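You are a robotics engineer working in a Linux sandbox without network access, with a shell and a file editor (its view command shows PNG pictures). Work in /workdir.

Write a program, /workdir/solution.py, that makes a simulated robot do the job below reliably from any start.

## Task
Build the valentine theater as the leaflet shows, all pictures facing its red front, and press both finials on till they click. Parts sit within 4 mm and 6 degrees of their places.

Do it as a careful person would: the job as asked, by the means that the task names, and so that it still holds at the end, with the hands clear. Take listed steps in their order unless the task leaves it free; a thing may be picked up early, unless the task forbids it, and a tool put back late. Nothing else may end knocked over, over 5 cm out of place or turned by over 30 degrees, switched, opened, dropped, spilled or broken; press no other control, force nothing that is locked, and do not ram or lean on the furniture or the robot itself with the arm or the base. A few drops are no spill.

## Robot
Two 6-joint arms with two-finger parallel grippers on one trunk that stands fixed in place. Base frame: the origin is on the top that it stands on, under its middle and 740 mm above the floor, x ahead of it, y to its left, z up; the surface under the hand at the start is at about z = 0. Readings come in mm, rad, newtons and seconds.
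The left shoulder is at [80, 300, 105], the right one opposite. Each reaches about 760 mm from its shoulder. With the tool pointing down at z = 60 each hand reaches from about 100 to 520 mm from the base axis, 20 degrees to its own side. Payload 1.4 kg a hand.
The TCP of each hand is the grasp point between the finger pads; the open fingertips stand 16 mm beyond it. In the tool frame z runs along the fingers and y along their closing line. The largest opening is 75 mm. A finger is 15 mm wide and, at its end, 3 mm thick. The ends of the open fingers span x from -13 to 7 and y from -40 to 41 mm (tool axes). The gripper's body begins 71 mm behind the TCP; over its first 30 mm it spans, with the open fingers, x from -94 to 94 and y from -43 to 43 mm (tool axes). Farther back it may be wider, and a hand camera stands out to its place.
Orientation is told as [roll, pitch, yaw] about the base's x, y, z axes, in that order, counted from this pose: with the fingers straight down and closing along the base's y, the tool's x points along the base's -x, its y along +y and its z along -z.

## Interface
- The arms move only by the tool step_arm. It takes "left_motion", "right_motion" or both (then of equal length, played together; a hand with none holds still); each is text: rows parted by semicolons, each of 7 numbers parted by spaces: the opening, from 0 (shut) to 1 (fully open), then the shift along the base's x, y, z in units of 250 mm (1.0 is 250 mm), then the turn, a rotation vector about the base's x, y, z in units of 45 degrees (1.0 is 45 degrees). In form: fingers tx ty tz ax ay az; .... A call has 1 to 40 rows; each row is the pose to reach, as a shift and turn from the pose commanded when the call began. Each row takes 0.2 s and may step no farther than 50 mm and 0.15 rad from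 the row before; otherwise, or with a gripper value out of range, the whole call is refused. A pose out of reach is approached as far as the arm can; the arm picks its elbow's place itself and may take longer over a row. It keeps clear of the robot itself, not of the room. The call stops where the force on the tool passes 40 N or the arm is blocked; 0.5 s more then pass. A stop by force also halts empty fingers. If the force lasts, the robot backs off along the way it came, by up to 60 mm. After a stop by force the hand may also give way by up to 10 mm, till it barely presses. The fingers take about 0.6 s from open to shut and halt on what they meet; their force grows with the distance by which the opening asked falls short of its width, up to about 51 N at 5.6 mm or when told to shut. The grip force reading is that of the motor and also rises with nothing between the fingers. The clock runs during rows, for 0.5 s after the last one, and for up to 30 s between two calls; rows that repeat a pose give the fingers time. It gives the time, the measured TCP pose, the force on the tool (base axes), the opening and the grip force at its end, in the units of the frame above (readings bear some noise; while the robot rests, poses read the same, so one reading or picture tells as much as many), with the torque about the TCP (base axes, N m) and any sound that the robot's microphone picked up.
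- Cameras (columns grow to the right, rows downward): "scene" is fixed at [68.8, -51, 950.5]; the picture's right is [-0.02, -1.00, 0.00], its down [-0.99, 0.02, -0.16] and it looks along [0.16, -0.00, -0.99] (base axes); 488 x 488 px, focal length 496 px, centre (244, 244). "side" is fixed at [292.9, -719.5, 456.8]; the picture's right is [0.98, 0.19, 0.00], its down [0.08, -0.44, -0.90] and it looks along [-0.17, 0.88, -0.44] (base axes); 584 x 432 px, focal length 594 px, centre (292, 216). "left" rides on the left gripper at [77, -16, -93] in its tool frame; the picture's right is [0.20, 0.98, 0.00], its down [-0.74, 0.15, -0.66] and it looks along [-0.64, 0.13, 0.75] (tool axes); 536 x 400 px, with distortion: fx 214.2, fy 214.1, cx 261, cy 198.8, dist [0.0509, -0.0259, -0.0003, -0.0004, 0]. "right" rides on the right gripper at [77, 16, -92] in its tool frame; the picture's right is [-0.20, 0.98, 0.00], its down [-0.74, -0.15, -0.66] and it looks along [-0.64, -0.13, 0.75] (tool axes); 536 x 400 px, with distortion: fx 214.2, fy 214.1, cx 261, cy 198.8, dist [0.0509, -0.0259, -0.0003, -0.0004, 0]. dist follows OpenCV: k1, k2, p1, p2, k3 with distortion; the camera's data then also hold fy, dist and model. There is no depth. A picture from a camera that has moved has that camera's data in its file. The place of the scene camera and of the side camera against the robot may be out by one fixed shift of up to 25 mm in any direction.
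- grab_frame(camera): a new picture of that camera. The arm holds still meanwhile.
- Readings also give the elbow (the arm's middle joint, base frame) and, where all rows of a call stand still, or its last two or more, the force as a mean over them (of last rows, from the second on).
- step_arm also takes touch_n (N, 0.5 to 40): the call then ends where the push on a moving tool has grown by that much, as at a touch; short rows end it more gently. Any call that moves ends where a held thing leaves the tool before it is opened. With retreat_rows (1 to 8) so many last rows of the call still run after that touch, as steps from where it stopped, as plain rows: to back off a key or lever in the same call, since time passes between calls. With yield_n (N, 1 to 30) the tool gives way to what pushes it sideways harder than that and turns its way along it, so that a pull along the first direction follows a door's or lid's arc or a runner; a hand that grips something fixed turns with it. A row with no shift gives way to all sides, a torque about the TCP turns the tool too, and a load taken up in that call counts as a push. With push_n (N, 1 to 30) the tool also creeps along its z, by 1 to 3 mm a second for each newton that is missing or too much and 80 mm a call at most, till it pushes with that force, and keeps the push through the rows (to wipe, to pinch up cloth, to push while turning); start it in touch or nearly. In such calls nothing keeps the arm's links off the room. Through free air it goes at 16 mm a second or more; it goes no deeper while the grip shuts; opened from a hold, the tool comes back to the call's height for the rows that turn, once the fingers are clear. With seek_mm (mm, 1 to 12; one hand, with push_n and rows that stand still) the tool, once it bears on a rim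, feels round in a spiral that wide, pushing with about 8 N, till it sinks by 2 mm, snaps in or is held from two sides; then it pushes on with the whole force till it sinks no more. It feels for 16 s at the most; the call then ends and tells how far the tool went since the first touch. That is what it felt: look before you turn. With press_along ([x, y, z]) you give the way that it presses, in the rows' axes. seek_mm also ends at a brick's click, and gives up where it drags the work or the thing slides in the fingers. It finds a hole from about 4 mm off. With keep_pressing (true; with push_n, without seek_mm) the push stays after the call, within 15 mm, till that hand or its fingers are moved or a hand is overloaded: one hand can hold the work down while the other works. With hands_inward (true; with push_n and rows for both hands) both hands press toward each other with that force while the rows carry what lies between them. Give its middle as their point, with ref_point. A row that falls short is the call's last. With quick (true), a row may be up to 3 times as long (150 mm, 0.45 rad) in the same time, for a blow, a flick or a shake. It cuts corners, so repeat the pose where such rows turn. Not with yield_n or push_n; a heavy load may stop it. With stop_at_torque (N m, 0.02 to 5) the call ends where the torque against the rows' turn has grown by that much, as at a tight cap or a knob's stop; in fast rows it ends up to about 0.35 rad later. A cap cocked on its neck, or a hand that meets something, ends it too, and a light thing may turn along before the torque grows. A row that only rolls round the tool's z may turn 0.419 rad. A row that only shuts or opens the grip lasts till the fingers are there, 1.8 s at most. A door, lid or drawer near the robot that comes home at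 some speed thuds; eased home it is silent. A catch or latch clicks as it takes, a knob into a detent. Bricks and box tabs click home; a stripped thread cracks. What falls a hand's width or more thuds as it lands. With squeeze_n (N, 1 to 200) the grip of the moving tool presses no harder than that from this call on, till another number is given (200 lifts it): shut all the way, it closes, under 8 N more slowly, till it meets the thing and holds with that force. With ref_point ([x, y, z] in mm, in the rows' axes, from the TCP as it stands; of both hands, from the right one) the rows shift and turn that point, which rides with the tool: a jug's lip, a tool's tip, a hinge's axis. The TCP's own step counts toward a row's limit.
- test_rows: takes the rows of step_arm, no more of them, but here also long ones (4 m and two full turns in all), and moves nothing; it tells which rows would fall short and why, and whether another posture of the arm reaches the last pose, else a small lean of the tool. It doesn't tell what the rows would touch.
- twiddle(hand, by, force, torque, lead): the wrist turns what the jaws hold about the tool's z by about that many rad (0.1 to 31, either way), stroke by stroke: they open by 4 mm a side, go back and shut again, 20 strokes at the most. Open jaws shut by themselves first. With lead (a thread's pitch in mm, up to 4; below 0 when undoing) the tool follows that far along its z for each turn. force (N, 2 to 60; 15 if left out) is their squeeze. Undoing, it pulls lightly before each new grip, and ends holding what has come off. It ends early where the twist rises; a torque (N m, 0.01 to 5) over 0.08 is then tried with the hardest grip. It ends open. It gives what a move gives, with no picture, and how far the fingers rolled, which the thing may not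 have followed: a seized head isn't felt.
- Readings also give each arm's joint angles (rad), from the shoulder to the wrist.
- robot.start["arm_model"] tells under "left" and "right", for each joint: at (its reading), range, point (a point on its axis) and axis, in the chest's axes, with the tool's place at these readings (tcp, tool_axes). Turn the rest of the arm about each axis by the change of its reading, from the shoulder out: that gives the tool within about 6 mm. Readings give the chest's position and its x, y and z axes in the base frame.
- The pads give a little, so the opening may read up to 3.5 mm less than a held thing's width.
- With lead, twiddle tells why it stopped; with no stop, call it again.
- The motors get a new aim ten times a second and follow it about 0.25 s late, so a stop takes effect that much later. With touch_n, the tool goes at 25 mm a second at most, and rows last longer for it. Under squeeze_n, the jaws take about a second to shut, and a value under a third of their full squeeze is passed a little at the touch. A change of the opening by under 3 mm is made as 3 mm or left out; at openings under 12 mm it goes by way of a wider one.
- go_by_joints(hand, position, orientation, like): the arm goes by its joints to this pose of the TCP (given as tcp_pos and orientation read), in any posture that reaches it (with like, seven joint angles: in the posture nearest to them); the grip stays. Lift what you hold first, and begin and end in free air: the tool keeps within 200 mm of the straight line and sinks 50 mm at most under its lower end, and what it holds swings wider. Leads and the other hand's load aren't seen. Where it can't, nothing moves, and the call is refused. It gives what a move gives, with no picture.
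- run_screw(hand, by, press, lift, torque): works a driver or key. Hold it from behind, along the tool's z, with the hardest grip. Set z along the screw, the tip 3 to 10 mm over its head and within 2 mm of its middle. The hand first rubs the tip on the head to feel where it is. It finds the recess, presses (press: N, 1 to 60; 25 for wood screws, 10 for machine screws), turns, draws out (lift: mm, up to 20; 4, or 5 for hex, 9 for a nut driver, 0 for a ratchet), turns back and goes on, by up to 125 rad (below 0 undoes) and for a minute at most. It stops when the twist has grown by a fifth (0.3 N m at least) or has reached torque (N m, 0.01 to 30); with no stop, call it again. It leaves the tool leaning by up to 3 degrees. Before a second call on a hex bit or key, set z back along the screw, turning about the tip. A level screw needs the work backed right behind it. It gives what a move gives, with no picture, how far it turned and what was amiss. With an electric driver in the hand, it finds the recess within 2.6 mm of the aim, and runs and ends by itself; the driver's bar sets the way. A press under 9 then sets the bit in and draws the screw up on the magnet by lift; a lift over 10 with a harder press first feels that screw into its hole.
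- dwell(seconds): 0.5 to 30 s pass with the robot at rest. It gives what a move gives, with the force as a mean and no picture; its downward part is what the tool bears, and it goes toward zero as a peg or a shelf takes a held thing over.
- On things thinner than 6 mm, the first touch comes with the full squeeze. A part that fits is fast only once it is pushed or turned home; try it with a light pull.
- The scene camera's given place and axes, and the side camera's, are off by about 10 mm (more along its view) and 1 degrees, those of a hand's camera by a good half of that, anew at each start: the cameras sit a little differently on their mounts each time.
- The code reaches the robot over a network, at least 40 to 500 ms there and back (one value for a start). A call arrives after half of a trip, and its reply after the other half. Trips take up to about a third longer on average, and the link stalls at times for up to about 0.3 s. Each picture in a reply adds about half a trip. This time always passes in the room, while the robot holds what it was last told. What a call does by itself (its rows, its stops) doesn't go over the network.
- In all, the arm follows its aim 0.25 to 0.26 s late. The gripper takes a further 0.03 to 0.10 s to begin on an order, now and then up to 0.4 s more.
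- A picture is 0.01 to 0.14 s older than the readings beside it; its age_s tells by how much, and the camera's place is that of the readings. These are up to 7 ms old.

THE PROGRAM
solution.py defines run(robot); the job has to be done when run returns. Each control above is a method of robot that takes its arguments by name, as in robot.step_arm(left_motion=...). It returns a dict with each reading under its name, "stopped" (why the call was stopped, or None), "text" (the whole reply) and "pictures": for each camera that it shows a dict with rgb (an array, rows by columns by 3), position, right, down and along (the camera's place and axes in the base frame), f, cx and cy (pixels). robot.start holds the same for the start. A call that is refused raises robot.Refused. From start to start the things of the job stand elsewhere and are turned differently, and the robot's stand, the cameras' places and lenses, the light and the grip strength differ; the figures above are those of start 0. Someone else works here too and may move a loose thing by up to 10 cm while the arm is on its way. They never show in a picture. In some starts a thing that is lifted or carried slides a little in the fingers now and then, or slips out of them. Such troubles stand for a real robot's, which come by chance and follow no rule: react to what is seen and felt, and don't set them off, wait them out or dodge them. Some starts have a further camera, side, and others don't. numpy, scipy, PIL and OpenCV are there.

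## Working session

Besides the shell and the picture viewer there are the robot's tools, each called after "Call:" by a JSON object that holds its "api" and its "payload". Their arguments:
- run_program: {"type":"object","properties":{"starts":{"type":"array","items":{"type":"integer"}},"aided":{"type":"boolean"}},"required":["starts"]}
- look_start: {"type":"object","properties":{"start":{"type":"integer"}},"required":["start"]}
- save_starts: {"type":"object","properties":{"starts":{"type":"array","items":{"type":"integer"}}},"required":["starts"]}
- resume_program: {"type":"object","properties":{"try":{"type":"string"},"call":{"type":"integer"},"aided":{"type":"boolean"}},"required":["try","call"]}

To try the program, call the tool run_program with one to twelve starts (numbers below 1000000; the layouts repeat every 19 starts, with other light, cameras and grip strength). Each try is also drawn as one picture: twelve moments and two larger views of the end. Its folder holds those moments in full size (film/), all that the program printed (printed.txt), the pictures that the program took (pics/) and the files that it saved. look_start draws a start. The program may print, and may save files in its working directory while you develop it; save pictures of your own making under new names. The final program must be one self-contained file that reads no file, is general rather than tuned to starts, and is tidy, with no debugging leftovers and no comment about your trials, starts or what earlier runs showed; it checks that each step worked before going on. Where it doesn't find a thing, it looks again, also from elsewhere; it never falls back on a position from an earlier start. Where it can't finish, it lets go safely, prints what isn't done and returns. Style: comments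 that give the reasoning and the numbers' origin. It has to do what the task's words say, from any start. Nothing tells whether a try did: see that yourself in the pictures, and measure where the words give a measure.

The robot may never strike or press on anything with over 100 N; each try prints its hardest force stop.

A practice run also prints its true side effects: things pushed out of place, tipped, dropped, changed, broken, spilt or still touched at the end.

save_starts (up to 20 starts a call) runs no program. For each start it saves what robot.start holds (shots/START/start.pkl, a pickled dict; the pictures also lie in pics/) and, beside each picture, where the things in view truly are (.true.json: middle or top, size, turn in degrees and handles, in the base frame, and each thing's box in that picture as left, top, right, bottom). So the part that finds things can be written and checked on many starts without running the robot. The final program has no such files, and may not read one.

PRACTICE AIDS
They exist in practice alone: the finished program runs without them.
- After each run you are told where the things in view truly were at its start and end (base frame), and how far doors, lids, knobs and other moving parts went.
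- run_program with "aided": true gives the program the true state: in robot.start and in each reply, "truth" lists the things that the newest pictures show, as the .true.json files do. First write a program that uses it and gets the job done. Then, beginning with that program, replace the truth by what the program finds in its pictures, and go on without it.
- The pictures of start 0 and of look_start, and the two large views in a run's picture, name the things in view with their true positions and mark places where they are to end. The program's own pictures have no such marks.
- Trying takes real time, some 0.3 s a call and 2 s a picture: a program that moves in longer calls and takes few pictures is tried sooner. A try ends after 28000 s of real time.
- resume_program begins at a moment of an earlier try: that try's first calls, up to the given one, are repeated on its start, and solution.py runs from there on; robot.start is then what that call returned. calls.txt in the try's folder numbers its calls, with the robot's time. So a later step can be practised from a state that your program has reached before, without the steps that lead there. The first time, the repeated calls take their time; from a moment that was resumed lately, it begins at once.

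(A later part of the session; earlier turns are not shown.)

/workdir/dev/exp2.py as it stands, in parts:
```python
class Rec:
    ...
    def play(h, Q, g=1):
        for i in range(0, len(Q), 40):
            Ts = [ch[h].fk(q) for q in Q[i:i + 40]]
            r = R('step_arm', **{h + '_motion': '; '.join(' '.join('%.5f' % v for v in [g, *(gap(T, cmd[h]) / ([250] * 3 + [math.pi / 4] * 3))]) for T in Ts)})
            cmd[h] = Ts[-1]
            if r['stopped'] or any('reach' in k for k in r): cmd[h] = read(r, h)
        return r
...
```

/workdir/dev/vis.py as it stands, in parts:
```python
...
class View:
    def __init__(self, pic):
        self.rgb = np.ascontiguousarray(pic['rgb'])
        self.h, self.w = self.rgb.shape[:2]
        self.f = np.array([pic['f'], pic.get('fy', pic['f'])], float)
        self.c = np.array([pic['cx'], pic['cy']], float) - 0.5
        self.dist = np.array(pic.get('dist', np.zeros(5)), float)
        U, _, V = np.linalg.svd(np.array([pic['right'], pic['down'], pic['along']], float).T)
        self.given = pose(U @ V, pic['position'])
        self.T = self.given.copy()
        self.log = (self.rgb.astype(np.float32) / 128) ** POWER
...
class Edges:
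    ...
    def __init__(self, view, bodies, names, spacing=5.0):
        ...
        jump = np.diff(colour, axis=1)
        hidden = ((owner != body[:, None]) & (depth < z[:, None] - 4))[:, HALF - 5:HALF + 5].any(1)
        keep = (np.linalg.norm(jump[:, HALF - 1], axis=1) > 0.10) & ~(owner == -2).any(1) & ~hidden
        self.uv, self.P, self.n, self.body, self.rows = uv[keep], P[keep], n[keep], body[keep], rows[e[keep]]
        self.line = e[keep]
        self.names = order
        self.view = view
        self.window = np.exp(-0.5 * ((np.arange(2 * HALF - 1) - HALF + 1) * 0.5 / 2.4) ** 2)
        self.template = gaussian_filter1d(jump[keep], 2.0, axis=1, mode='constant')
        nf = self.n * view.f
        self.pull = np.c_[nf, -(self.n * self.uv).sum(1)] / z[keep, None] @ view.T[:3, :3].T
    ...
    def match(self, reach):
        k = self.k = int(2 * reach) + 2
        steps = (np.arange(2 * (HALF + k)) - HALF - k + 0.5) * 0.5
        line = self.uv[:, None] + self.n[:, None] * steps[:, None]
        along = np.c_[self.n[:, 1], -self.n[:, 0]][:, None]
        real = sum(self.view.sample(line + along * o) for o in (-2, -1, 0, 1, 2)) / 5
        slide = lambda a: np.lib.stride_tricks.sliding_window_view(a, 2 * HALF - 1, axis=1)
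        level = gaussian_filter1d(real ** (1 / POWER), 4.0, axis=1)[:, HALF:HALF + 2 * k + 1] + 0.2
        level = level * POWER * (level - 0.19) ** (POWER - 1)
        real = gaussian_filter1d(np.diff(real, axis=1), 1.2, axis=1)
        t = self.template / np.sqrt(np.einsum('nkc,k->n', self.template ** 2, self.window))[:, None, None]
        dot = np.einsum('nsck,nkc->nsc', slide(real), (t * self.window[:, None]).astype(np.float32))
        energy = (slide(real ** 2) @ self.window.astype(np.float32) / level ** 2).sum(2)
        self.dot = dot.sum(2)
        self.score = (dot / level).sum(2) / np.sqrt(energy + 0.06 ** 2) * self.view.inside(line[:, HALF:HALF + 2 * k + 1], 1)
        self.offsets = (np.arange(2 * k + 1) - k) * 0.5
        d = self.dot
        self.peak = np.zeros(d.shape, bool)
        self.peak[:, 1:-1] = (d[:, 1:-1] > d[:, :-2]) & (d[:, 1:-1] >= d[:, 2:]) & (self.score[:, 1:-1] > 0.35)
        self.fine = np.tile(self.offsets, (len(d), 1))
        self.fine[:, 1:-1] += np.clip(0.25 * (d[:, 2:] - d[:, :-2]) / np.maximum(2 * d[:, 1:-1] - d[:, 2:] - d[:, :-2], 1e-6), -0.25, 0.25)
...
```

View /workdir/tmp/a.png

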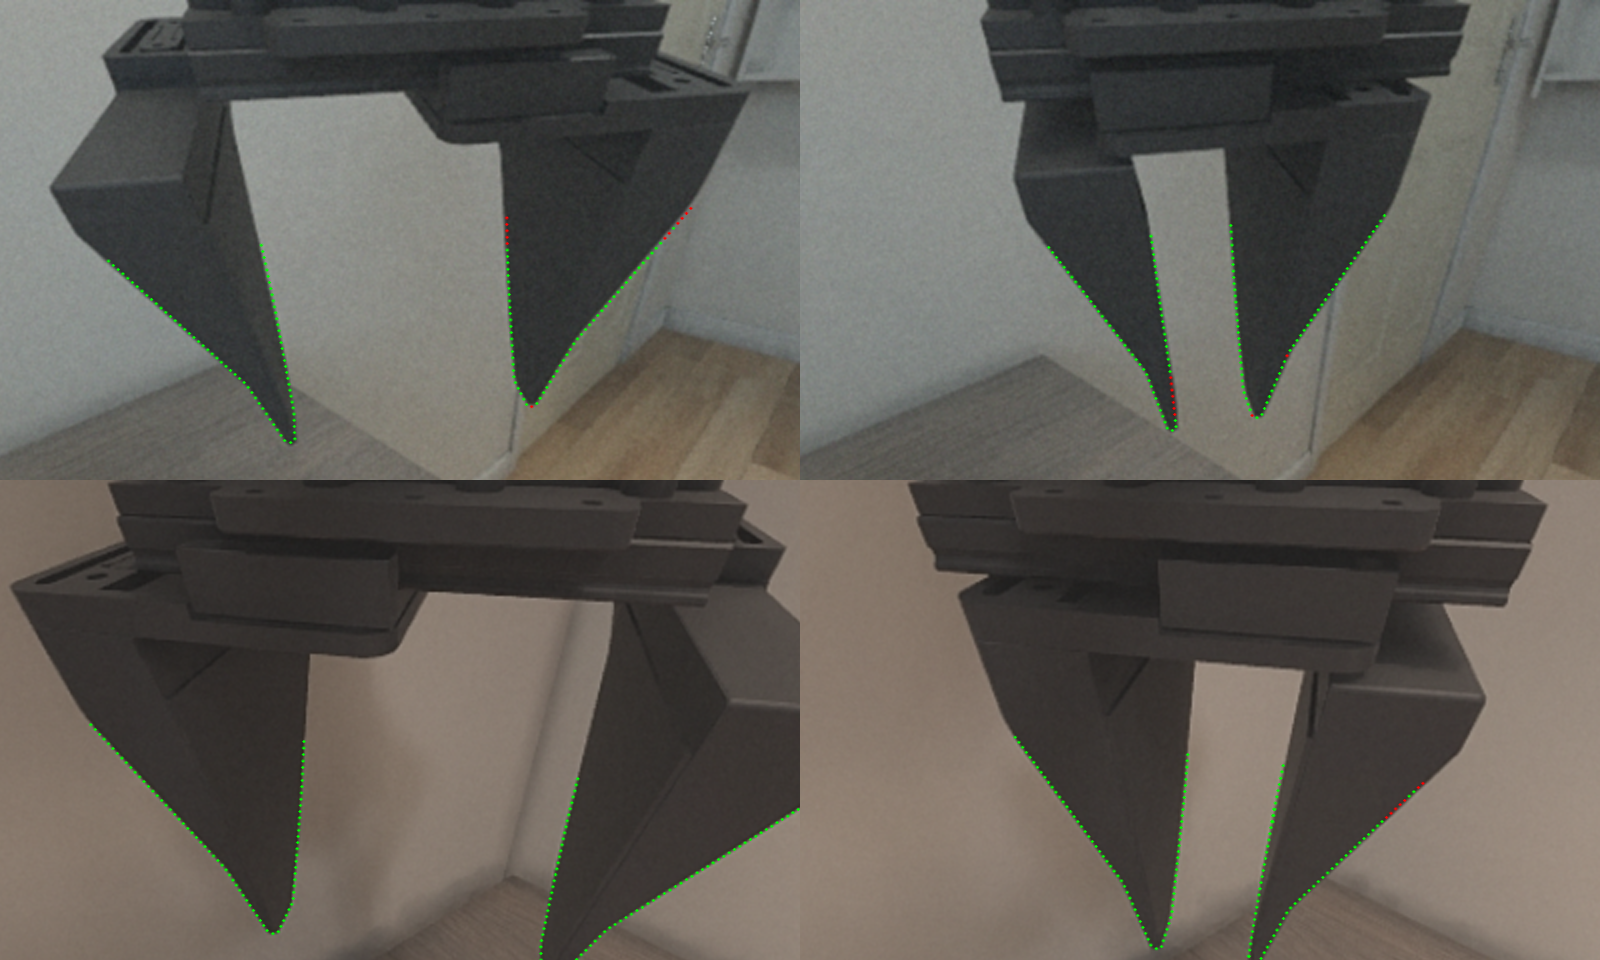

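```bash
mkdir -p /workdir/src && cd /workdir/src && cat > a_geom.py <<'EOF'
"""Builds the valentine theater.

The arms' readings are off by millimetres and degrees, and the parts fit with about 0.4 mm to a side.  So all
is measured by eye: a model of the kit is laid over the edges in every picture, and one Kalman filter learns
from that where the parts are and how each arm errs.  What is left over is found by feel.

Lengths are in mm.  Places are told in the board's frame: the origin on the table under the board's middle,
x from the red front toward the leaflet, y to the left, z up.  A part's own frame has its origin in the middle
of its foot, and the board's axes when it stands with its picture to the front.
"""
import math

import cv2
import numpy as np
from scipy.ndimage import gaussian_filter1d
from scipy.spatial import ConvexHull
from scipy.spatial.transform import Rotation

# ---------------------------------------------------------------- poses
# A pose is a 4 x 4 matrix; a twist is a shift and a rotation vector, six numbers.

DEG = math.pi / 180
DOWN = np.diag([-1.0, 1.0, -1.0])  # the tool's axes with the fingers straight down


def rot(vector):
    return cv2.Rodrigues(np.asarray(vector, float))[0]


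def rx(degrees):
    return rot([degrees * DEG, 0, 0])


def ry(degrees):
    return rot([0, degrees * DEG, 0])


def rz(degrees):
    return rot([0, 0, degrees * DEG])


def pose(R=None, at=(0, 0, 0)):
    T = np.eye(4)
    if R is not None:
        T[:3, :3] = R
    T[:3, 3] = at
    return T


def shift(x, y, z):
    return pose(None, (x, y, z))


def inv(T):
    return pose(T[:3, :3].T, -T[:3, :3].T @ T[:3, 3])


def apply(T, points):
    return np.asarray(points, float) @ T[:3, :3].T + T[:3, 3]


def nudge(T, twist):
    """T shifted, and turned about its own origin."""
    return pose(rot(twist[3:]) @ T[:3, :3], T[:3, 3] + twist[:3])


def gap(A, B):
    """The twist that nudges B onto A."""
    return np.r_[A[:3, 3] - B[:3, 3], Rotation.from_matrix(A[:3, :3] @ B[:3, :3].T).as_rotvec()]


def carry(arm):
    """Turns a twist about one point into the twist about a second point, which lies at arm from the first."""
    M = np.eye(6)
    M[:3, 3:] = [[0, arm[2], -arm[1]], [-arm[2], 0, arm[0]], [arm[1], -arm[0], 0]]
    return M


def both(R):
    """Turns a twist's two halves by R."""
    return np.kron(np.eye(2), R)


def spread(mm, degrees):
    """The covariance of a twist with these standard deviations (one for all axes, or three)."""
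    return np.diag(np.r_[np.ones(3) * mm, np.ones(3) * degrees * DEG] ** 2)


def heading(T):
    return math.atan2(T[1, 0], T[0, 0]) / DEG


def norm(vector):
    return float(np.linalg.norm(vector))


EOF
cat > b_model.py <<'EOF'
# ---------------------------------------------------------------- the kit and the hand
# Sizes were measured by fitting these shapes to many close views.  Colours need only be about right: they
# tell which way an edge's contrast goes.

COLOURS = dict(table=(128, 118, 112), board=(196, 172, 132), stage=(210, 170, 122), red=(182, 72, 84),
               wall=(222, 212, 196), groove=(62, 58, 52), slot=(105, 80, 58), paper=(205, 198, 192),
               peg=(200, 150, 95), holder=(188, 165, 125), rim=(225, 220, 218), hearts=(205, 180, 180),
               hole=(70, 40, 36), black=(62, 60, 60), pink=(225, 165, 195), yellow=(200, 175, 80),
               curtain=(150, 50, 62), blue=(130, 180, 225), green=(90, 140, 95), gold=(150, 112, 45),
               heart=(215, 185, 80), cat=(205, 195, 198), room=(150, 147, 143))


class Solid:
    """The convex hull of some points.  Without a colour it only hides what is behind it.  Of a smooth one
    just the outline shows.  xp='red' paints the face that looks along +x, yn='red' the one along -y."""

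    def __init__(self, points, colour, smooth=False, edges=True, **faces):
        self.points = np.array(points, float)
        hull = ConvexHull(self.points)
        _, first, face = np.unique(np.round(hull.equations, 4) + 0.0, axis=0, return_index=True, return_inverse=True)
        self.normals, self.offsets = hull.equations[first, :3], hull.equations[first, 3]
        self.smooth, self.painted = smooth, colour is not None
        self.colours = np.tile(np.array(COLOURS[colour or 'black'], float), (len(first), 1))
        for (axis, sign), paint in faces.items():
            self.colours[self.normals[:, 'xyz'.index(axis)] * (1 if sign == 'p' else -1) > 0.9] = COLOURS[paint]
        face = face.ravel()
        found = [(*np.delete(corners, k), face[i], face[j]) for i, corners in enumerate(hull.simplices)
                 for k, j in enumerate(hull.neighbors[i]) if face[i] < face[j]]
        self.edges = np.array(found if edges and self.painted else [], int).reshape(-1, 4)  # 2 points, 2 faces


def box(xs, ys, zs, colour, **more):
    return Solid([(x, y, z) for x in xs for y in ys for z in zs], colour, **more)


def lathe(profile, colour, x=0, y=0, sides=16):
    """An upright round solid from (radius, height) pairs."""
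    turns = np.arange(sides) * 2 * math.pi / sides
    return Solid([(x + r * math.cos(a), y + r * math.sin(a), z) for r, z in profile for a in turns], colour, smooth=True)


def cutout(outline, colour, **more):
    """A convex piece of 3 mm sheet from its (y, z) outline."""
    return Solid([(x, y, z) for y, z in outline for x in (-1.5, 1.5)], colour, **more)


class Shape:
    """What a thing looks like (solids), and the boxes (x, y and z ranges) that the arms keep clear of."""

    def __init__(self, solids, *boxes):
        self.solids = solids
        self.boxes = np.array(boxes, float).reshape(-1, 3, 2)
        grids = [np.meshgrid(*[np.linspace(a, b, 2 + int((b - a) / 16)) for a, b in ranges]) for ranges in self.boxes]
        self.cloud = np.concatenate([np.stack(g, -1).reshape(-1, 3) for g in grids]) if 0 < self.boxes.size < 20 else None


BOARD_TOP, SLOT_FLOOR, STAGE_TOP, WALL_TOP, ROOF_TOP = 6.0, 12.0, 26.0, 134.0, 138.5
MIDDLE, WALL_Y, PEG_Y, GROOVE_STEP = 10.1, 63.5, 66.1, 22.0  # of the built theater
RACK = dict(pink=-25, yellow=13, curtain=51, blue=89, green=127)  # x of the cards' holders, which are at y = -195
CARDS = ('blue', 'yellow', 'green', 'pink', 'curtain')  # the leaflet's steps 3 to 7, from the back to the front


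def stage_shape():
    # The top edges are rounded, so the slots' rims show 0.8 mm under the top.
    z, y0, y1, x0, x1 = (SLOT_FLOOR, 25.2), 56.64, 70.36, -51.9, 72.1
    return Shape([box((-86, 82), (-82, 82), (BOARD_TOP, SLOT_FLOOR), 'stage'),
                  box((-72, x1), (-y1, y1), (BOARD_TOP, SLOT_FLOOR + 0.05), 'slot', edges=False),
                  box((x0, x1), (-y0, y0), z, 'stage', yp='slot', yn='slot'),
                  box((x1, 82), (-y1, y1), z, 'stage', xn='slot'),
                  box((x0, 82), (y1, 82), z, 'stage', yn='slot'),
                  box((x0, 82), (-82, -y1), z, 'stage', yp='slot'),
                  box((-86, x0), (-18.5, 82), z, 'red', yn='hole', xp='hole'),
                  box((-86, x0), (-82, -41.5), z, 'red', yp='hole', xp='hole'),
                  box((-86, -71.85), (-41.5, -18.5), z, 'red', xp='hole'),
                  box((-68.3, x0), (-41.5, -18.5), z, 'red', xn='hole')],
                 ((-86, 82), (-82, 82), (BOARD_TOP, STAGE_TOP)))


def board_shape():
    solids = [box((-160, 160), (-300, 300), (0, BOARD_TOP), 'board')]
    for s in (-1, 1):
        solids += [box((37, 107), (y + 7.8 * s, y + 15.6 * s), (BOARD_TOP, 16.7), 'holder') for y in (150, 230)]
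        solids += [box((x + 2.1 * s, x + 8.1 * s), (y - 11, y + 11), (BOARD_TOP, 18.1), 'holder')
                   for x in RACK.values() for y in (-240, -150)]
        solids += [box((-100 + 2.1 * s, -100 + 8.1 * s), (y - 14, y + 14), (BOARD_TOP, 16), 'holder', edges=False)
                   for y in (-188, -262)]
    return Shape(solids, ((-160, 160), (-300, 300), (0, BOARD_TOP)), ((37, 107), (134, 246), (0, 17)),
                 ((-33, 135), (-251, -139), (0, 19)), ((-108, -92), (-276, -174), (0, 16)))


def wall_shape():
    cuts = [-61.9] + [k * GROOVE_STEP + s * 1.68 for k in range(-2, 3) for s in (-1, 1)] + [61.9]
    ribs = [box(cuts[2 * k:2 * k + 2], (-6.44, -0.8), (15, 122.3), 'wall',
                xn='groove' if k > 0 else 'wall', xp='groove' if k < 5 else 'wall') for k in range(6)]
    return Shape(ribs + [box((-61.9, 61.9), (-0.8, 6.72), (0, 122.3), 'wall', yp='hearts', yn='groove'),
                         box((-61.9, 61.9), (-6.44, -0.8), (0, 15), 'wall', zp='groove'),
                         lathe([(3.55, 122.3), (3.55, 136.5), (2.8, 138.8), (1.2, 140)], 'peg', y=2.6)],
                 ((-62, 62), (-6.5, 6.5), (0, 122)), ((-3.5, 3.5), (-1, 6), (122, 140)))


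def roof_shape():
    z = (4.45, 20)
    return Shape([box((-65.9, 65.9), (-80.2, 80.2), (0, 4.45), 'red'),
                  box((-8.9, 8.9), (10.3, 30.1), z, 'red', yn='hole'), box((-8.9, 8.9), (-30.1, -10.3), z, 'red', yp='hole'),
                  box((1.9, 8.9), (-10.3, 10.3), z, 'red', xn='hole'), box((-8.9, -1.9), (-10.3, 10.3), z, 'red', xp='hole'),
                  box((-1.9, 1.9), (-10.3, 10.3), (4.45, 4.6), 'hole', edges=False)]
                 + [lathe([(4.36, 3), (4.36, 4.47)], 'slot', y=y) for y in (-66.2, 66.2)],
                 ((-66, 66), (-80, 80), (0, 4.5)), ((-9, 9), (-30, 30), (4.5, 20.5)))


def card_shape(colour):
    return Shape([box((-1.5, 1.5), (-62, 62), (0, 108.1), 'rim', xn=colour, xp=colour)], ((-1.5, 1.5), (-62, 62), (0, 108)))


def finial_shape():
    ball = [(10.5 * math.sin(a), 23.5 - 10.5 * math.cos(a)) for a in np.radians(np.arange(30, 180, 20))]
    return Shape([lathe(ball, 'gold'), lathe([(7.5, 0), (7.5, 15)], 'gold')],
                 ((-7, 7), (-7, 7), (0, 15)), ((-9.5, 9.5), (-9.5, 9.5), (15, 34)))


def cat_shape():
    return Shape([cutout([(-10.5, 0), (10.5, 0), (10.5, 18), (-10.5, 18)], 'cat'),
                  cutout([(-5.5, 18), (5.5, 18), (5.5, 29), (-5.5, 29)], 'cat'),
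                  cutout([(-10, 29), (10, 29), (11.5, 46), (9, 57), (-9, 57), (-11.5, 46)], 'cat'),
                  cutout([(-7, 57), (7, 57), (9, 69), (4, 75), (-5, 75), (-11, 69)], 'cat')],
                 ((-1.5, 1.5), (-11.5, 11.5), (0, 75)))


def heart_shape():
    lobe = [(11 + 14 * math.cos(a), 44.5 + 14 * math.sin(a)) for a in np.radians(np.arange(-45, 160, 22.5))] + [(0, 12)]
    return Shape([cutout([(-10, 0), (10, 0), (10, 24), (-10, 24)], 'heart')]
                 + [cutout([(s * y, z) for y, z in lobe], 'heart') for s in (-1, 1)],
                 ((-1.5, 1.5), (-10, 10), (0, 26)), ((-1.5, 1.5), (-25, 25), (26, 58.5)))


SHAPES = dict(board=board_shape(), stage=stage_shape(), wall_a=wall_shape(), wall_b=wall_shape(), roof=roof_shape(),
              finial_a=finial_shape(), finial_b=finial_shape(), cat=cat_shape(), heart=heart_shape(),
              **{colour: card_shape(colour) for colour in CARDS})
# The table, the room's wall behind the leaflet, and the cloth to the left of the board.
SHAPES['room'] = Shape([box((-450, 420), (-700, 700), (-20, 0), 'table', edges=False)],
                       ((-900, 900), (-900, 900), (-50, 0)), ((400, 450), (-900, 900), (0, 900)),
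                       ((-140, 160), (335, 540), (0, 55)), ((330, 375), (-215, 215), (0, 265)))
# The leaflet, in a frame whose x runs up its slope.
SHAPES['leaflet'] = Shape([box((0, 325), (-210, 210), (-3, 0), 'paper', edges=False)], ((0, 327), (-220, 220), (-40, 2)))
LEAFLET = pose(ry(-54.2), (168, 0, 0))

# A finger's cross-sections in the tool frame: z, then its x range, then its y range outward from the pad.
FINGER = np.array([(13.6, -6, 6.5, -0.2, 2.3), (-13.7, -28, 7.1, 0.5, 6.8), (-32, -43.7, 7.2, 1.4, 14.4),
                   (-53.4, -90, 7.3, 2.3, 23.2)])


def finger_solids(side):
    return [Solid([(x, side * y, z) for z, *ranges in FINGER[k:k + 2] for x in ranges[:2] for y in ranges[2:]], 'black')
            for k in range(3)] + [box((-95, 8), (side * 2, side * 26), (-72, -52), None)]


def finger_cloud():
    """Points on the finger that lies on the tool's +y side."""
    points = []
    for z in (15.5, 9, 2, -5, -13, -22, -32, -42, -52, -62):
        back, front, inner, outer = (np.interp(-z, -FINGER[:, 0], FINGER[:, k]) for k in range(1, 5))
        points += [(x, y, z) for x in np.linspace(back, front, 2 + int((front - back) / 14)) for y in (inner, outer)]
    return np.array(points)


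FINGERS = {side: finger_solids(side) for side in (-1, 1)}
FINGER_CLOUD = finger_cloud()
PALM = [box((-94, 8), (-47, 47), (-90, -59), None), box((-88, -12), (-31, 31), (-200, -90), None)]
STALK = [Solid([(x + a, y + b, z + c) for x, y, z, r in ((-15, 0, -127, 6), (82, 0, -112, 28))
                for a in (-r, r) for b in (-r, r) for c in (-r, r)], None)]
# Balls (x, y, z, radius) round the rails, the motor and the camera's stalk.
PALM_BALLS = np.array([(x, y, -75, 16) for x in (-78, -55, -32, -9) for y in (-31, -10, 10, 31)]
                      + [(-44, 0, -105, 33), (-44, 0, -135, 33), (-80, 0, -103, 19), (10, 0, -123, 13), (40, 0, -118, 16)], float)


EOF
cat > c_vision.py <<'EOF'
# ---------------------------------------------------------------- pictures
# Picture points (uv) are counted from the optical centre and free of distortion, until pixels are read.

class View:
    """One picture, and where its camera is believed to be (T: the axes right, down and along)."""

    def __init__(self, name, picture):
        self.name = name
        self.image = np.ascontiguousarray(picture['rgb'], np.float32) / 128
        self.f = np.array([picture['f'], picture.get('fy', picture['f'])], float)
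        self.centre = np.array([picture['cx'], picture['cy']], float) - 0.5
        self.dist = np.array(picture.get('dist', np.zeros(5)), float)
        U, _, V = np.linalg.svd(np.array([picture['right'], picture['down'], picture['along']], float).T)
        self.T = pose(U @ V, picture['position'])

    def project(self, points):
        local = (np.asarray(points, float) - self.T[:3, 3]) @ self.T[:3, :3]
        return local[..., :2] / np.maximum(local[..., 2:], 1e-3) * self.f, local[..., 2]

    def pixels(self, uv):
        x, y = uv[..., 0] / self.f[0], uv[..., 1] / self.f[1]
        k1, k2, p1, p2, k3 = self.dist[:5]
        r2 = np.minimum(x * x + y * y, 2.9)  # beyond the picture's corners the polynomial would fold back
        gain = 1 + r2 * (k1 + r2 * (k2 + r2 * k3))
        return np.stack([x * gain + 2 * p1 * x * y + p2 * (r2 + 2 * x * x),
                         y * gain + 2 * p2 * x * y + p1 * (r2 + 2 * y * y)], -1) * self.f + self.centre

    def inside(self, uv, rim=1):
        p = self.pixels(uv)
        return ((p > rim) & (p < np.array(self.image.shape[1::-1]) - 1 - rim)).all(-1)

    def read(self, uv):
        p = self.pixels(uv).astype(np.float32)
        return cv2.remap(self.image, p[..., 0], p[..., 1], cv2.INTER_LINEAR, borderMode=cv2.BORDER_REPLICATE)


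def cast(view, uv, bodies):
    """Depth, colour and the body's number (-1: nothing, -2: unpainted) along the rays through uv.
    bodies: name -> (solids, pose)."""
    rays = np.c_[uv / view.f, np.ones(len(uv))] @ view.T[:3, :3].T
    depth, owner = np.full(len(uv), np.inf), np.full(len(uv), -1)
    colour = np.tile(np.array(COLOURS['room'], float), (len(uv), 1))
    u, v = np.ascontiguousarray(uv.T)
    for number, (solids, T) in enumerate(bodies.values()):
        eye = (view.T[:3, 3] - T[:3, 3]) @ T[:3, :3]
        for solid in solids:
            corners, z = view.project(apply(T, solid.points))
            if z.max() < 5:
                continue
            low, high = corners.min(0), corners.max(0)
            i = np.flatnonzero((u >= low[0]) & (u <= high[0]) & (v >= low[1]) & (v <= high[1]) | (z.min() < 5))
            if not len(i):
                continue
            normals = solid.normals @ T[:3, :3].T
            slope = rays[i] @ normals.T
            facing = slope < -1e-9
            reach = -(solid.normals @ eye + solid.offsets) / np.where(facing, slope, np.maximum(slope, 1e-9))
            entries = np.where(facing, reach, -np.inf)
            face, entry = entries.argmax(1), entries.max(1)
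            hit = (entry > 5) & (entry < np.where(facing, np.inf, reach).min(1)) & (entry < depth[i])
            depth[i[hit]], owner[i[hit]] = entry[hit], (number if solid.painted else -2)
            colour[i[hit]] = (solid.colours * (0.7 + 0.3 * normals[:, 2:]))[face[hit]]  # the light comes from above
    return depth, colour, owner


HALF = 10  # a profile across an edge has this many half-pixel steps to each side
WINDOW = np.exp(-0.5 * ((np.arange(2 * HALF - 1) - HALF + 1) / 4.8) ** 2).astype(np.float32)


class Edges:
    """Points on the edges of the named bodies that should show in a view, each with the colour steps that the
    model expects across it."""

    def __init__(self, view, bodies, names, spacing=6.0):
        self.view = view
        A, B, body = self.segments(view, bodies, names)
        (a, za), (b, zb) = view.project(A), view.project(B)
        length = np.linalg.norm(b - a, axis=1)
        count = np.where(length > 1.5, np.maximum(1, length // spacing), 0).astype(int)
        line = np.repeat(np.arange(len(a)), count)
        s = (np.arange(len(line)) - np.repeat(np.cumsum(count) - count, count) + 0.5) / count[line]
        uv = a[line] + (b - a)[line] * s[:, None]
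        s = s * za[line] / (s * za[line] + (1 - s) * zb[line])  # the same share, in space
        z = za[line] + (zb - za)[line] * s
        across = (b - a)[line, ::-1] * [-1, 1] / length[line, None]
        i = np.flatnonzero(view.inside(uv, 4))
        depth = cast(view, np.r_[uv[i] + 0.02 * across[i], uv[i] - 0.02 * across[i]], bodies)[0]
        i = i[depth.reshape(2, -1).max(0) > z[i] - 0.4]
        steps = (np.arange(2 * HALF) - HALF + 0.5) / 2
        depth, colour, owner = cast(view, (uv[i, None] + across[i, None] * steps[:, None]).reshape(-1, 2), bodies)
        depth, owner = depth.reshape(-1, 2 * HALF), owner.reshape(-1, 2 * HALF)
        jumps = np.diff(np.log(colour + 25).reshape(-1, 2 * HALF, 3), axis=1)
        # Leave out edges without contrast, and those that run close behind another thing's outline.
        behind = ((owner != body[line[i], None]) & (depth < z[i, None] - 4))[:, HALF - 5:HALF + 5].any(1)
        keep = (np.linalg.norm(jumps[:, HALF - 1], axis=1) > 0.1) & ~(owner == -2).any(1) & ~behind
        i = i[keep]
        self.uv, self.across, self.line, self.z = uv[i], across[i], line[i], z[i]
        self.body = np.array(list(bodies))[body[self.line]]
        self.points = A[self.line] + (B - A)[self.line] * s[i, None]
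        template = gaussian_filter1d(jumps[keep], 2.0, axis=1, mode='constant')  # the lenses blur by about a pixel
        self.template = template / np.sqrt((template ** 2).sum(2) @ WINDOW)[:, None, None]
        # How many pixels each point goes across its edge for a millimetre along each axis.
        self.pull = np.c_[self.across * view.f, -(self.across * self.uv).sum(1)] / self.z[:, None] @ view.T[:3, :3].T

    @staticmethod
    def segments(view, bodies, names):
        """The ends and body numbers of the edges that face the camera, cut off 30 mm before it."""
        rows = [np.zeros((0, 7))]
        for number, (name, (solids, T)) in enumerate(bodies.items()):
            eye = (view.T[:3, 3] - T[:3, 3]) @ T[:3, :3]
            for solid in solids if name in names else ():
                shown = (solid.normals @ eye + solid.offsets > 0)[solid.edges[:, 2:]].sum(1)
                ends = apply(T, solid.points)[solid.edges[shown == 1 if solid.smooth else shown >= 1, :2]]
                rows.append(np.c_[ends.reshape(-1, 6), np.full(len(ends), number)])
        rows = np.concatenate(rows)
        rows = rows[np.maximum(view.project(rows[:, :3])[1], view.project(rows[:, 3:6])[1]) > 31]
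        A, B = rows[:, :3], rows[:, 3:6]
        za, zb = view.project(A)[1][:, None], view.project(B)[1][:, None]
        cut = A + (B - A) * (30 - za) / (zb - za + 1e-9)
        return np.where(za < 30, cut, A), np.where(zb < 30, cut, B), rows[:, 6].astype(int)

    def moves(self, origin):
        """How far each point goes across its edge for a twist about origin."""
        return np.c_[self.pull, np.cross(self.points - origin, self.pull)]

    def match(self, reach):
        """Finds, up to reach pixels to either side of each point, the places that look like its edge."""
        k = self.middle = int(2 * reach) + 2
        steps = (np.arange(2 * (HALF + k)) - HALF - k + 0.5) / 2
        line = self.uv[:, None] + self.across[:, None] * steps[:, None]
        along = self.across[:, None, ::-1] * [1, -1]
        real = sum(self.view.read(line + along * o) for o in range(-2, 3)) / 5
        level = gaussian_filter1d(real, 4.0, axis=1)[:, HALF:HALF + 2 * k + 1] + 0.2
        real = gaussian_filter1d(np.diff(real, axis=1), 1.2, axis=1)
        windows = np.lib.stride_tricks.sliding_window_view
        dots = np.einsum('nsck,nkc->nsc', windows(real, len(WINDOW), axis=1), (self.template * WINDOW[:, None]).astype(np.float32))
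        energy = (windows(real ** 2, len(WINDOW), axis=1) @ WINDOW / level ** 2).sum(2)
        # The likeness is taken on relative steps, which light and colour cast don't change; the place on the
        # plain ones, which don't draw it toward the dark side.
        likeness = (dots / level).sum(2) / np.sqrt(energy + 0.06 ** 2) * self.view.inside(line[:, HALF:HALF + 2 * k + 1])
        d = dots.sum(2)
        before, here, after = d[:, :-2], d[:, 1:-1], d[:, 2:]
        self.merit = np.pad((here > before) & (here >= after), ((0, 0), (1, 1))) * (likeness > 0.35) * likeness ** 2
        self.offset = np.tile((np.arange(2 * k + 1) - k) / 2, (len(d), 1))
        self.offset[:, 1:-1] += np.clip(0.25 * (after - before) / np.maximum(2 * here - before - after, 1e-6), -0.25, 0.25)

    def pick(self, expected, width):
        """Each point's best match within about width of the expected offset: its offset, and its merit (0 to 1)."""
        merit = self.merit * np.exp(-0.5 * ((self.offset - expected[:, None]) / width) ** 2)
        return self.offset[np.arange(len(merit)), merit.argmax(1)], merit.max(1)

    def search(self, i, J, start, cov, rng):
        """The change of state, likely under cov, that lays most of the points i on matching edges.  J tells how
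        the state moves them, start their offsets so far.  Random guesses, ever closer round the best ones."""
        values, vectors = np.linalg.eigh(cov)
        L = vectors * np.sqrt(np.maximum(values, 0))
        _, sizes, V = np.linalg.svd(J @ L / math.sqrt(len(J)), full_matrices=False)
        sizes = sizes[:int(np.clip((sizes > 0.4).sum(), 1, 8))]
        L = L @ V[:len(sizes)].T
        guesses = np.r_[np.zeros((1, len(sizes))), 1.2 * rng.normal(size=(3000, len(sizes)))]
        width = max(1.0, 0.22 * sizes[0])
        every = slice(None, None, 1 + len(i) // 400)
        for _ in range(6):
            table = gaussian_filter1d(self.merit[i[every]], 2 * width, axis=1, mode='constant') * 5 * width
            table -= table.mean(1, keepdims=True)
            column = np.rint(2 * (guesses @ (J[every] @ L).T + start[every])).astype(int) + self.middle
            gain = table[np.arange(len(table)), np.clip(column, 0, 2 * self.middle)].mean(1) - 0.003 * (guesses ** 2).sum(1)
            guesses = np.repeat(guesses[np.argsort(-gain)[:24]], 40, 0)
            guesses[1:] += rng.normal(size=guesses[1:].shape) * np.minimum(0.5 * width / sizes, 0.6)
            width = max(0.8, 0.7 * width)
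        return L @ guesses[0]


def overhead(view, z, xs, ys, step):
    """The picture redrawn as a map of the level z; rows go along x and columns along y."""
    X, Y = np.meshgrid(np.arange(*xs, step), np.arange(*ys, step), indexing='ij')
    uv, depth = view.project(np.stack([X, Y, np.full(X.shape, z)], -1))
    return view.read(uv) * (view.inside(uv) & (depth > 0))[..., None], X, Y


def red_plates(view, z, size, xs, ys, count):
    """The poses, best first, at which a level red plate of this size may lie at the height z."""
    image, X, Y = overhead(view, z, xs, ys, 3.0)
    r, g, b = np.moveaxis(image + 0.05, -1, 0)
    red = np.clip((r / np.maximum(g, b) - 1.4) / 0.4, 0, 1).astype(np.float32)  # the paint has 2, wood 1.25
    u, v = np.meshgrid(*[np.arange(-135, 136, 3.0)] * 2, indexing='ij')
    best, turn = np.full(red.shape, -1.0), np.zeros(red.shape)
    for degrees in range(-90, 90, 3):
        c, s = math.cos(degrees * DEG), math.sin(degrees * DEG)
        out = np.maximum(np.abs(c * u + s * v) - size[0] / 2, np.abs(c * v - s * u) - size[1] / 2)
        plate, rim = out < 0, (out > 3) & (out < 18)
        score = cv2.filter2D(red, -1, (plate / plate.sum() - rim / rim.sum()).astype(np.float32), borderType=cv2.BORDER_CONSTANT)
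        turn[score > best] = degrees
        best = np.maximum(best, score)
    found = []
    while len(found) < count and best.max() > 0.25:
        i = np.unravel_index(best.argmax(), best.shape)
        found.append(pose(rz(turn[i]), (X[i], Y[i], 0)))
        best[np.hypot(X - X[i], Y - Y[i]) < 45] = 0
    return found


EOF
cat > d_arm.py <<'EOF'
# ---------------------------------------------------------------- an arm's geometry
# From robot.start["arm_model"].  Angles are counted as on the right arm, the fifth from its middle.

UPPER_ARM, FOREARM, CROOK, WRIST, TOOL = 264.0, 252.24, 0.2402, 73.9, np.array([43.9, 0.0, 166.5])
# The elbow is kept from straightening, where the robot's own solver gives up.
LIMITS = np.array([(-2.4, 2.4), (-1.2, 2.05), (0.48, 2.9), (-1.535, 1.535), (-1.535, 1.535), (-2.059, 2.059)])
SIDE = dict(left=1, right=-1)
OTHER = dict(left='right', right='left')


def spin(axis, angles):
    R = np.zeros(np.shape(angles) + (3, 3))
    i, j = (axis + 1) % 3, (axis + 2) % 3
    R[..., axis, axis] = 1
    R[..., i, i] = R[..., j, j] = np.cos(angles)
    R[..., j, i], R[..., i, j] = np.sin(angles), -np.sin(angles)
    return R


class Links:
    """The places of an arm's joints for the angles q (one set, or a row of them); base is its first joint's pose."""

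    def __init__(self, base, q):
        self.swing = base[:3, :3] @ spin(2, q[..., 0])
        self.upper = self.swing @ spin(1, q[..., 1])
        self.fore = self.swing @ spin(1, q[..., 1] + q[..., 2] - CROOK)
        self.last = self.swing @ spin(1, q[..., 1] + q[..., 2] + q[..., 3])
        self.R = self.last @ spin(0, q[..., 4]) @ spin(2, q[..., 5])
        self.shoulder = base[:3, 3] + 20 * self.swing[..., 0]
        self.elbow = self.shoulder + UPPER_ARM * self.upper[..., 2]
        self.wrist = self.elbow + FOREARM * self.fore[..., 2]
        self.knuckle = self.wrist + WRIST * self.last[..., 2]
        self.tcp = self.knuckle + self.R @ TOOL
        self.pivots = (base[:3, 3], self.shoulder, self.elbow, self.wrist, self.knuckle, self.knuckle)
        self.axes = (base[:3, 2], *[self.swing[..., 1]] * 3, self.last[..., 0], self.R[..., 2])

    def tool(self):
        return pose(self.R, self.tcp)

    def jacobian(self):
        return np.r_[np.cross(self.axes, self.tcp - np.array(self.pivots)).T, np.array(self.axes).T]

    def sag(self):
        """How far each joint gives under the arm's weight, beyond what its motor reads (rad)."""
        kilos = np.array([1.3, 1.2, 0.45, 0.4, 0.7])
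        middles = np.array([(self.shoulder + self.elbow) / 2, 0.45 * self.elbow + 0.55 * self.wrist,
                            (self.wrist + self.knuckle) / 2, self.knuckle + 15 * self.R[:, 2], self.knuckle + 75 * self.R[:, 2]])
        levers = [kilos[k:] @ (middles[k:] - self.pivots[k + 1]) for k in range(5)]
        torques = 0.00981 * (np.cross(levers, (0, 0, -1)) * self.axes[1:]).sum(1)
        return np.r_[0, torques * (0.0007, 0.001, 0.0045, 0.0125, 0)]  # rad for each N m, fitted to camera poses


def solve(base, T):
    """The joint angles that put the tool at T.  Out of reach, the elbow comes out straight, beyond its limit."""
    T = inv(base) @ T
    x, y, z = T[:3, 3] - T[:3, :3] @ TOOL
    swing = math.atan2(y, x)
    R = spin(2, -swing) @ T[:3, :3]
    pitch = (math.atan2(R[0, 2], R[2, 2]) + math.pi / 2) % (2 * math.pi) - math.pi / 2
    out, up = math.hypot(x, y) - 20 - WRIST * math.sin(pitch), z - WRIST * math.cos(pitch)
    bend = math.acos(min(1, max(-1, (out ** 2 + up ** 2 - UPPER_ARM ** 2 - FOREARM ** 2) / (2 * UPPER_ARM * FOREARM))))
    lean = math.atan2(out, up) - math.atan2(FOREARM * math.sin(bend), UPPER_ARM + FOREARM * math.cos(bend))
    return np.array([swing, lean, bend + CROOK, pitch - lean - bend - CROOK,
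                     math.asin(min(1, max(-1, -R[1, 2]))), math.atan2(R[1, 0], R[1, 1])])


def leeway(q):
    """The least distance of any joint from its limits (rad)."""
    return float(np.minimum(q - LIMITS[:, 0], LIMITS[:, 1] - q).min())


LINK_SOLIDS = dict(upper=[box((-45, 45), (-45, 45), (-60, UPPER_ARM + 45), None)],
                   fore=[box((-75, 35), (-42, 42), (-40, FOREARM + 40), None)],
                   last=[box((-85, 36), (-36, 36), (-36, WRIST + 36), None)])


EOF
cat > e_belief.py <<'EOF'
# ---------------------------------------------------------------- what is known, and how well

SLACK = spread(0.6, 0.13)  # what the model of an arm's errors leaves unexplained in a new posture


class Belief:
    """A Kalman filter.  Each entry has six degrees of freedom, and is a pose or a list of six numbers:
    a thing's or a fixed camera's pose (a held part's in the tool frame), and for each hand its base, the
    offsets of its joints, its camera's mount and its slack (a twist of the tool)."""

    def __init__(self):
        self.value, self.span, self.cov = {}, {}, np.zeros((0, 0))
        self.holder = {}  # part -> the hand that it rides with
        self.angles, self.opening, self.play = {}, {}, dict(left=0.0, right=0.0)
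        self.rng = np.random.default_rng(0)

    def set(self, name, value, cov):
        """Starts an entry afresh, unrelated to the others."""
        if name not in self.span:
            self.span[name] = slice(len(self.cov), len(self.cov) + 6)
            self.cov = np.pad(self.cov, (0, 6))
        s = self.span[name]
        self.value[name] = np.array(value, float)
        self.cov[s, :] = self.cov[:, s] = 0
        self.cov[s, s] = cov

    def loosen(self, name, cov):
        self.cov[self.span[name], self.span[name]] += cov

    def changed(self, values, change):
        return {name: (nudge if v.ndim == 2 else np.add)(v, change[self.span[name]]) for name, v in values.items()}

    def read_arm(self, hand, angles, opening):
        """Takes a hand's new readings.  Its slack is kept over a short way and forgotten over a long one."""
        step = angles - self.angles.get(hand, angles)
        self.angles[hand], self.opening[hand] = angles, opening
        self.play[hand] = float(np.clip(self.play[hand] - 0.5 * step[0], -0.0013, 0.0013))  # the first joint's backlash
        if hand + ' slack' in self.span:
            kept, s = math.exp(-norm(step) / 0.35), self.span[hand + ' slack']
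            self.value[hand + ' slack'] *= kept
            self.cov[s, :] *= kept
            self.cov[:, s] *= kept
            self.cov[s, s] += (1 - kept ** 2) * SLACK

    def error(self, hand, angles):
        """By how much the true angles exceed the read ones."""
        return self.value[hand + ' joints'] + Links(self.value[hand + ' base'], angles).sag() + np.eye(6)[0] * self.play[hand]

    def links(self, hand):
        return Links(self.value[hand + ' base'], self.angles[hand] + self.error(hand, self.angles[hand]))

    def tool(self, hand):
        return nudge(self.links(hand).tool(), self.value[hand + ' slack'])

    def angles_for(self, hand, T):
        """The angles that the motors read when the tool truly is at T."""
        q = solve(self.value[hand + ' base'], T)
        return q - self.error(hand, q - self.value[hand + ' joints'])

    def rider(self, name):
        """The hand that a part or a camera rides with, if any."""
        return self.holder.get(name) or next((hand for hand in SIDE if name == hand + ' camera'), None)

    def pose(self, name):
        hand = self.rider(name)
        return self.tool(hand) @ self.value[name] if hand else self.value[name]

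    def tool_rows(self, hand):
        """How the state twists the tool."""
        rows, links = np.zeros((6, len(self.cov))), self.links(hand)
        rows[:, self.span[hand + ' base']] = carry(links.tcp - self.value[hand + ' base'][:3, 3])
        rows[:, self.span[hand + ' joints']] = links.jacobian()
        rows[:, self.span[hand + ' slack']] = np.eye(6)
        return rows

    def rows(self, name):
        """How the state twists a thing or a camera."""
        rows, hand = np.zeros((6, len(self.cov))), self.rider(name)
        R = self.tool(hand)[:3, :3] if hand else np.eye(3)
        rows[:, self.span[name]] = both(R)
        return rows + carry(R @ self.value[name][:3, 3]) @ self.tool_rows(hand) if hand else rows

    def doubt(self, name):
        rows = self.rows(name)
        return rows @ self.cov @ rows.T

    def hand_over(self, part, hand, cov):
        """From now on the part rides with this hand, or with none; cov is its doubt in the board's axes."""
        T = self.pose(part)
        self.holder.pop(part, None)
        if hand:
            self.holder[part] = hand
            tool = self.tool(hand)
            T, cov = inv(tool) @ T, both(tool[:3, :3].T) @ cov @ both(tool[:3, :3])
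        self.set(part, T, cov)

    def things(self):
        return [name for name in SHAPES if name in self.value]

    def bodies(self, camera):
        """All that this camera may see: name -> (solids, pose)."""
        bodies = {name: (SHAPES[name].solids, self.pose(name)) for name in self.things()}
        for hand in SIDE:
            if hand + ' base' in self.value:
                links, tool = self.links(hand), self.tool(hand)
                for side in (-1, 1):
                    bodies[f'{hand} finger {side}'] = (FINGERS[side], tool @ shift(0, side * self.opening[hand] / 2, 0))
                bodies[hand + ' palm'] = (PALM if camera == hand + ' camera' else PALM + STALK, tool)
                for link, start in (('upper', links.shoulder), ('fore', links.elbow), ('last', links.wrist)):
                    bodies[f'{hand} {link}'] = (LINK_SOLIDS[link], pose(getattr(links, link), start))
        return bodies

    def edges(self, view, names):
        """The named things' edges in a view, and how the state moves each of their points."""
        view.T = self.pose(view.name)
        bodies = self.bodies(view.name)
        E = Edges(view, bodies, names)
        J = -E.moves(view.T[:3, 3]) @ self.rows(view.name)
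        for name in set(E.body):
            if name in self.span:
                moves = E.moves(bodies[name][1][:3, 3])[E.body == name] @ self.rows(name)
            else:  # a finger
                hand = name.split()[0]
                moves = E.moves(self.tool(hand)[:3, 3])[E.body == name] @ self.tool_rows(hand)
            J[E.body == name] += moves
        # A point is good to 0.45 px; the points of one edge share 0.2 px and 0.12 mm of bias besides.
        E.weight = 1 / (0.45 ** 2 + np.bincount(E.line)[E.line] * (0.2 ** 2 + (0.12 * view.f[0] / E.z) ** 2))
        return E, J

    @staticmethod
    def refine(sets, change, mean, cov, widths):
        """Gauss-Newton from change on, under the prior (mean, cov).  sets: edges, their rows, the points to use."""
        for width in widths:
            H, pull = np.zeros(cov.shape), np.zeros(len(cov))
            for E, J, used in sets:
                offset, merit = E.pick(J @ change, width)
                weighted = J.T * (merit * E.weight * used)
                H, pull = H + weighted @ J, pull + weighted @ (offset - J @ mean)
            after = np.linalg.solve(np.eye(len(cov)) + cov @ H, cov)
            change = mean + after @ pull
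        return change, (after + after.T) / 2

    def catch(self, views, names, unsure):
        """A first, wide-reaching fit: in each view the camera by the things that are known well, then each
        unsure thing by itself.  Gives the change of state and leaves the filter as it was."""
        before, cov, total = self.value, self.cov, np.zeros(len(self.cov))
        for view in views:
            E, J = self.edges(view, names)
            doubt = np.sqrt(((J @ cov) * J).sum(1))
            if len(doubt) < 8 or np.percentile(doubt, 98) < 1.0:
                continue
            E.match(np.clip(3 * np.percentile(doubt, 98), 5, 45))
            change = np.zeros(len(cov))
            for used in [~np.isin(E.body, unsure)] + [E.body == name for name in unsure]:
                i = np.flatnonzero(used)
                if len(i) < 8:
                    continue
                guess = change
                if np.percentile(((J[i] @ cov) * J[i]).sum(1), 90) > 1:
                    guess = change + E.search(i, J[i], J[i] @ change, cov, self.rng)
                guess, after = self.refine([(E, J, used)], guess, change, cov, (1.5, 1.0))
                if E.pick(J @ guess, 1.5)[1][i].mean() > 0.3:
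                    change, cov = guess, 0.97 * after + 0.03 * cov * (np.abs(J @ guess).max() > 8)
            total += change
            self.value = self.changed(before, total)
        self.value = before
        return total

    def see(self, views, unsure=(), names=None):
        """Learns from pictures that were taken with nothing moving.  Gives, for each thing and each camera, how
        well its edges were met (0 to 1; a right fit has over 0.5) and how many points told so."""
        names = names or self.things()
        before, total = self.value, self.catch(views, names, unsure)
        for _ in range(4):
            self.value = self.changed(before, total)
            sets = [(E, J) for E, J in (self.edges(view, names) for view in views) if len(J)]
            for E, J in sets:
                E.match(3)
            change, cov = self.refine([(E, J, 1) for E, J in sets], 0 * total, -total, self.cov, (1.6, 1.2, 0.9, 0.8))
            total = total + change
            if all(np.percentile(np.abs(J @ change), 97) < 0.8 for E, J in sets):
                break
        self.value, self.cov = self.changed(before, total), cov
        merits = {name: [] for name in [*names, *[view.name for view in views]]}
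        for E, J in sets:
            merit = E.pick(J @ change, 1.0)[1]
            merits[E.view.name] += list(merit)
            for name in set(E.body):
                merits[name] += list(merit[E.body == name])
        return {name: (float(np.mean(m)) if m else 0.0, len(m)) for name, m in merits.items()}


EOF
```

```text
(no output)
```

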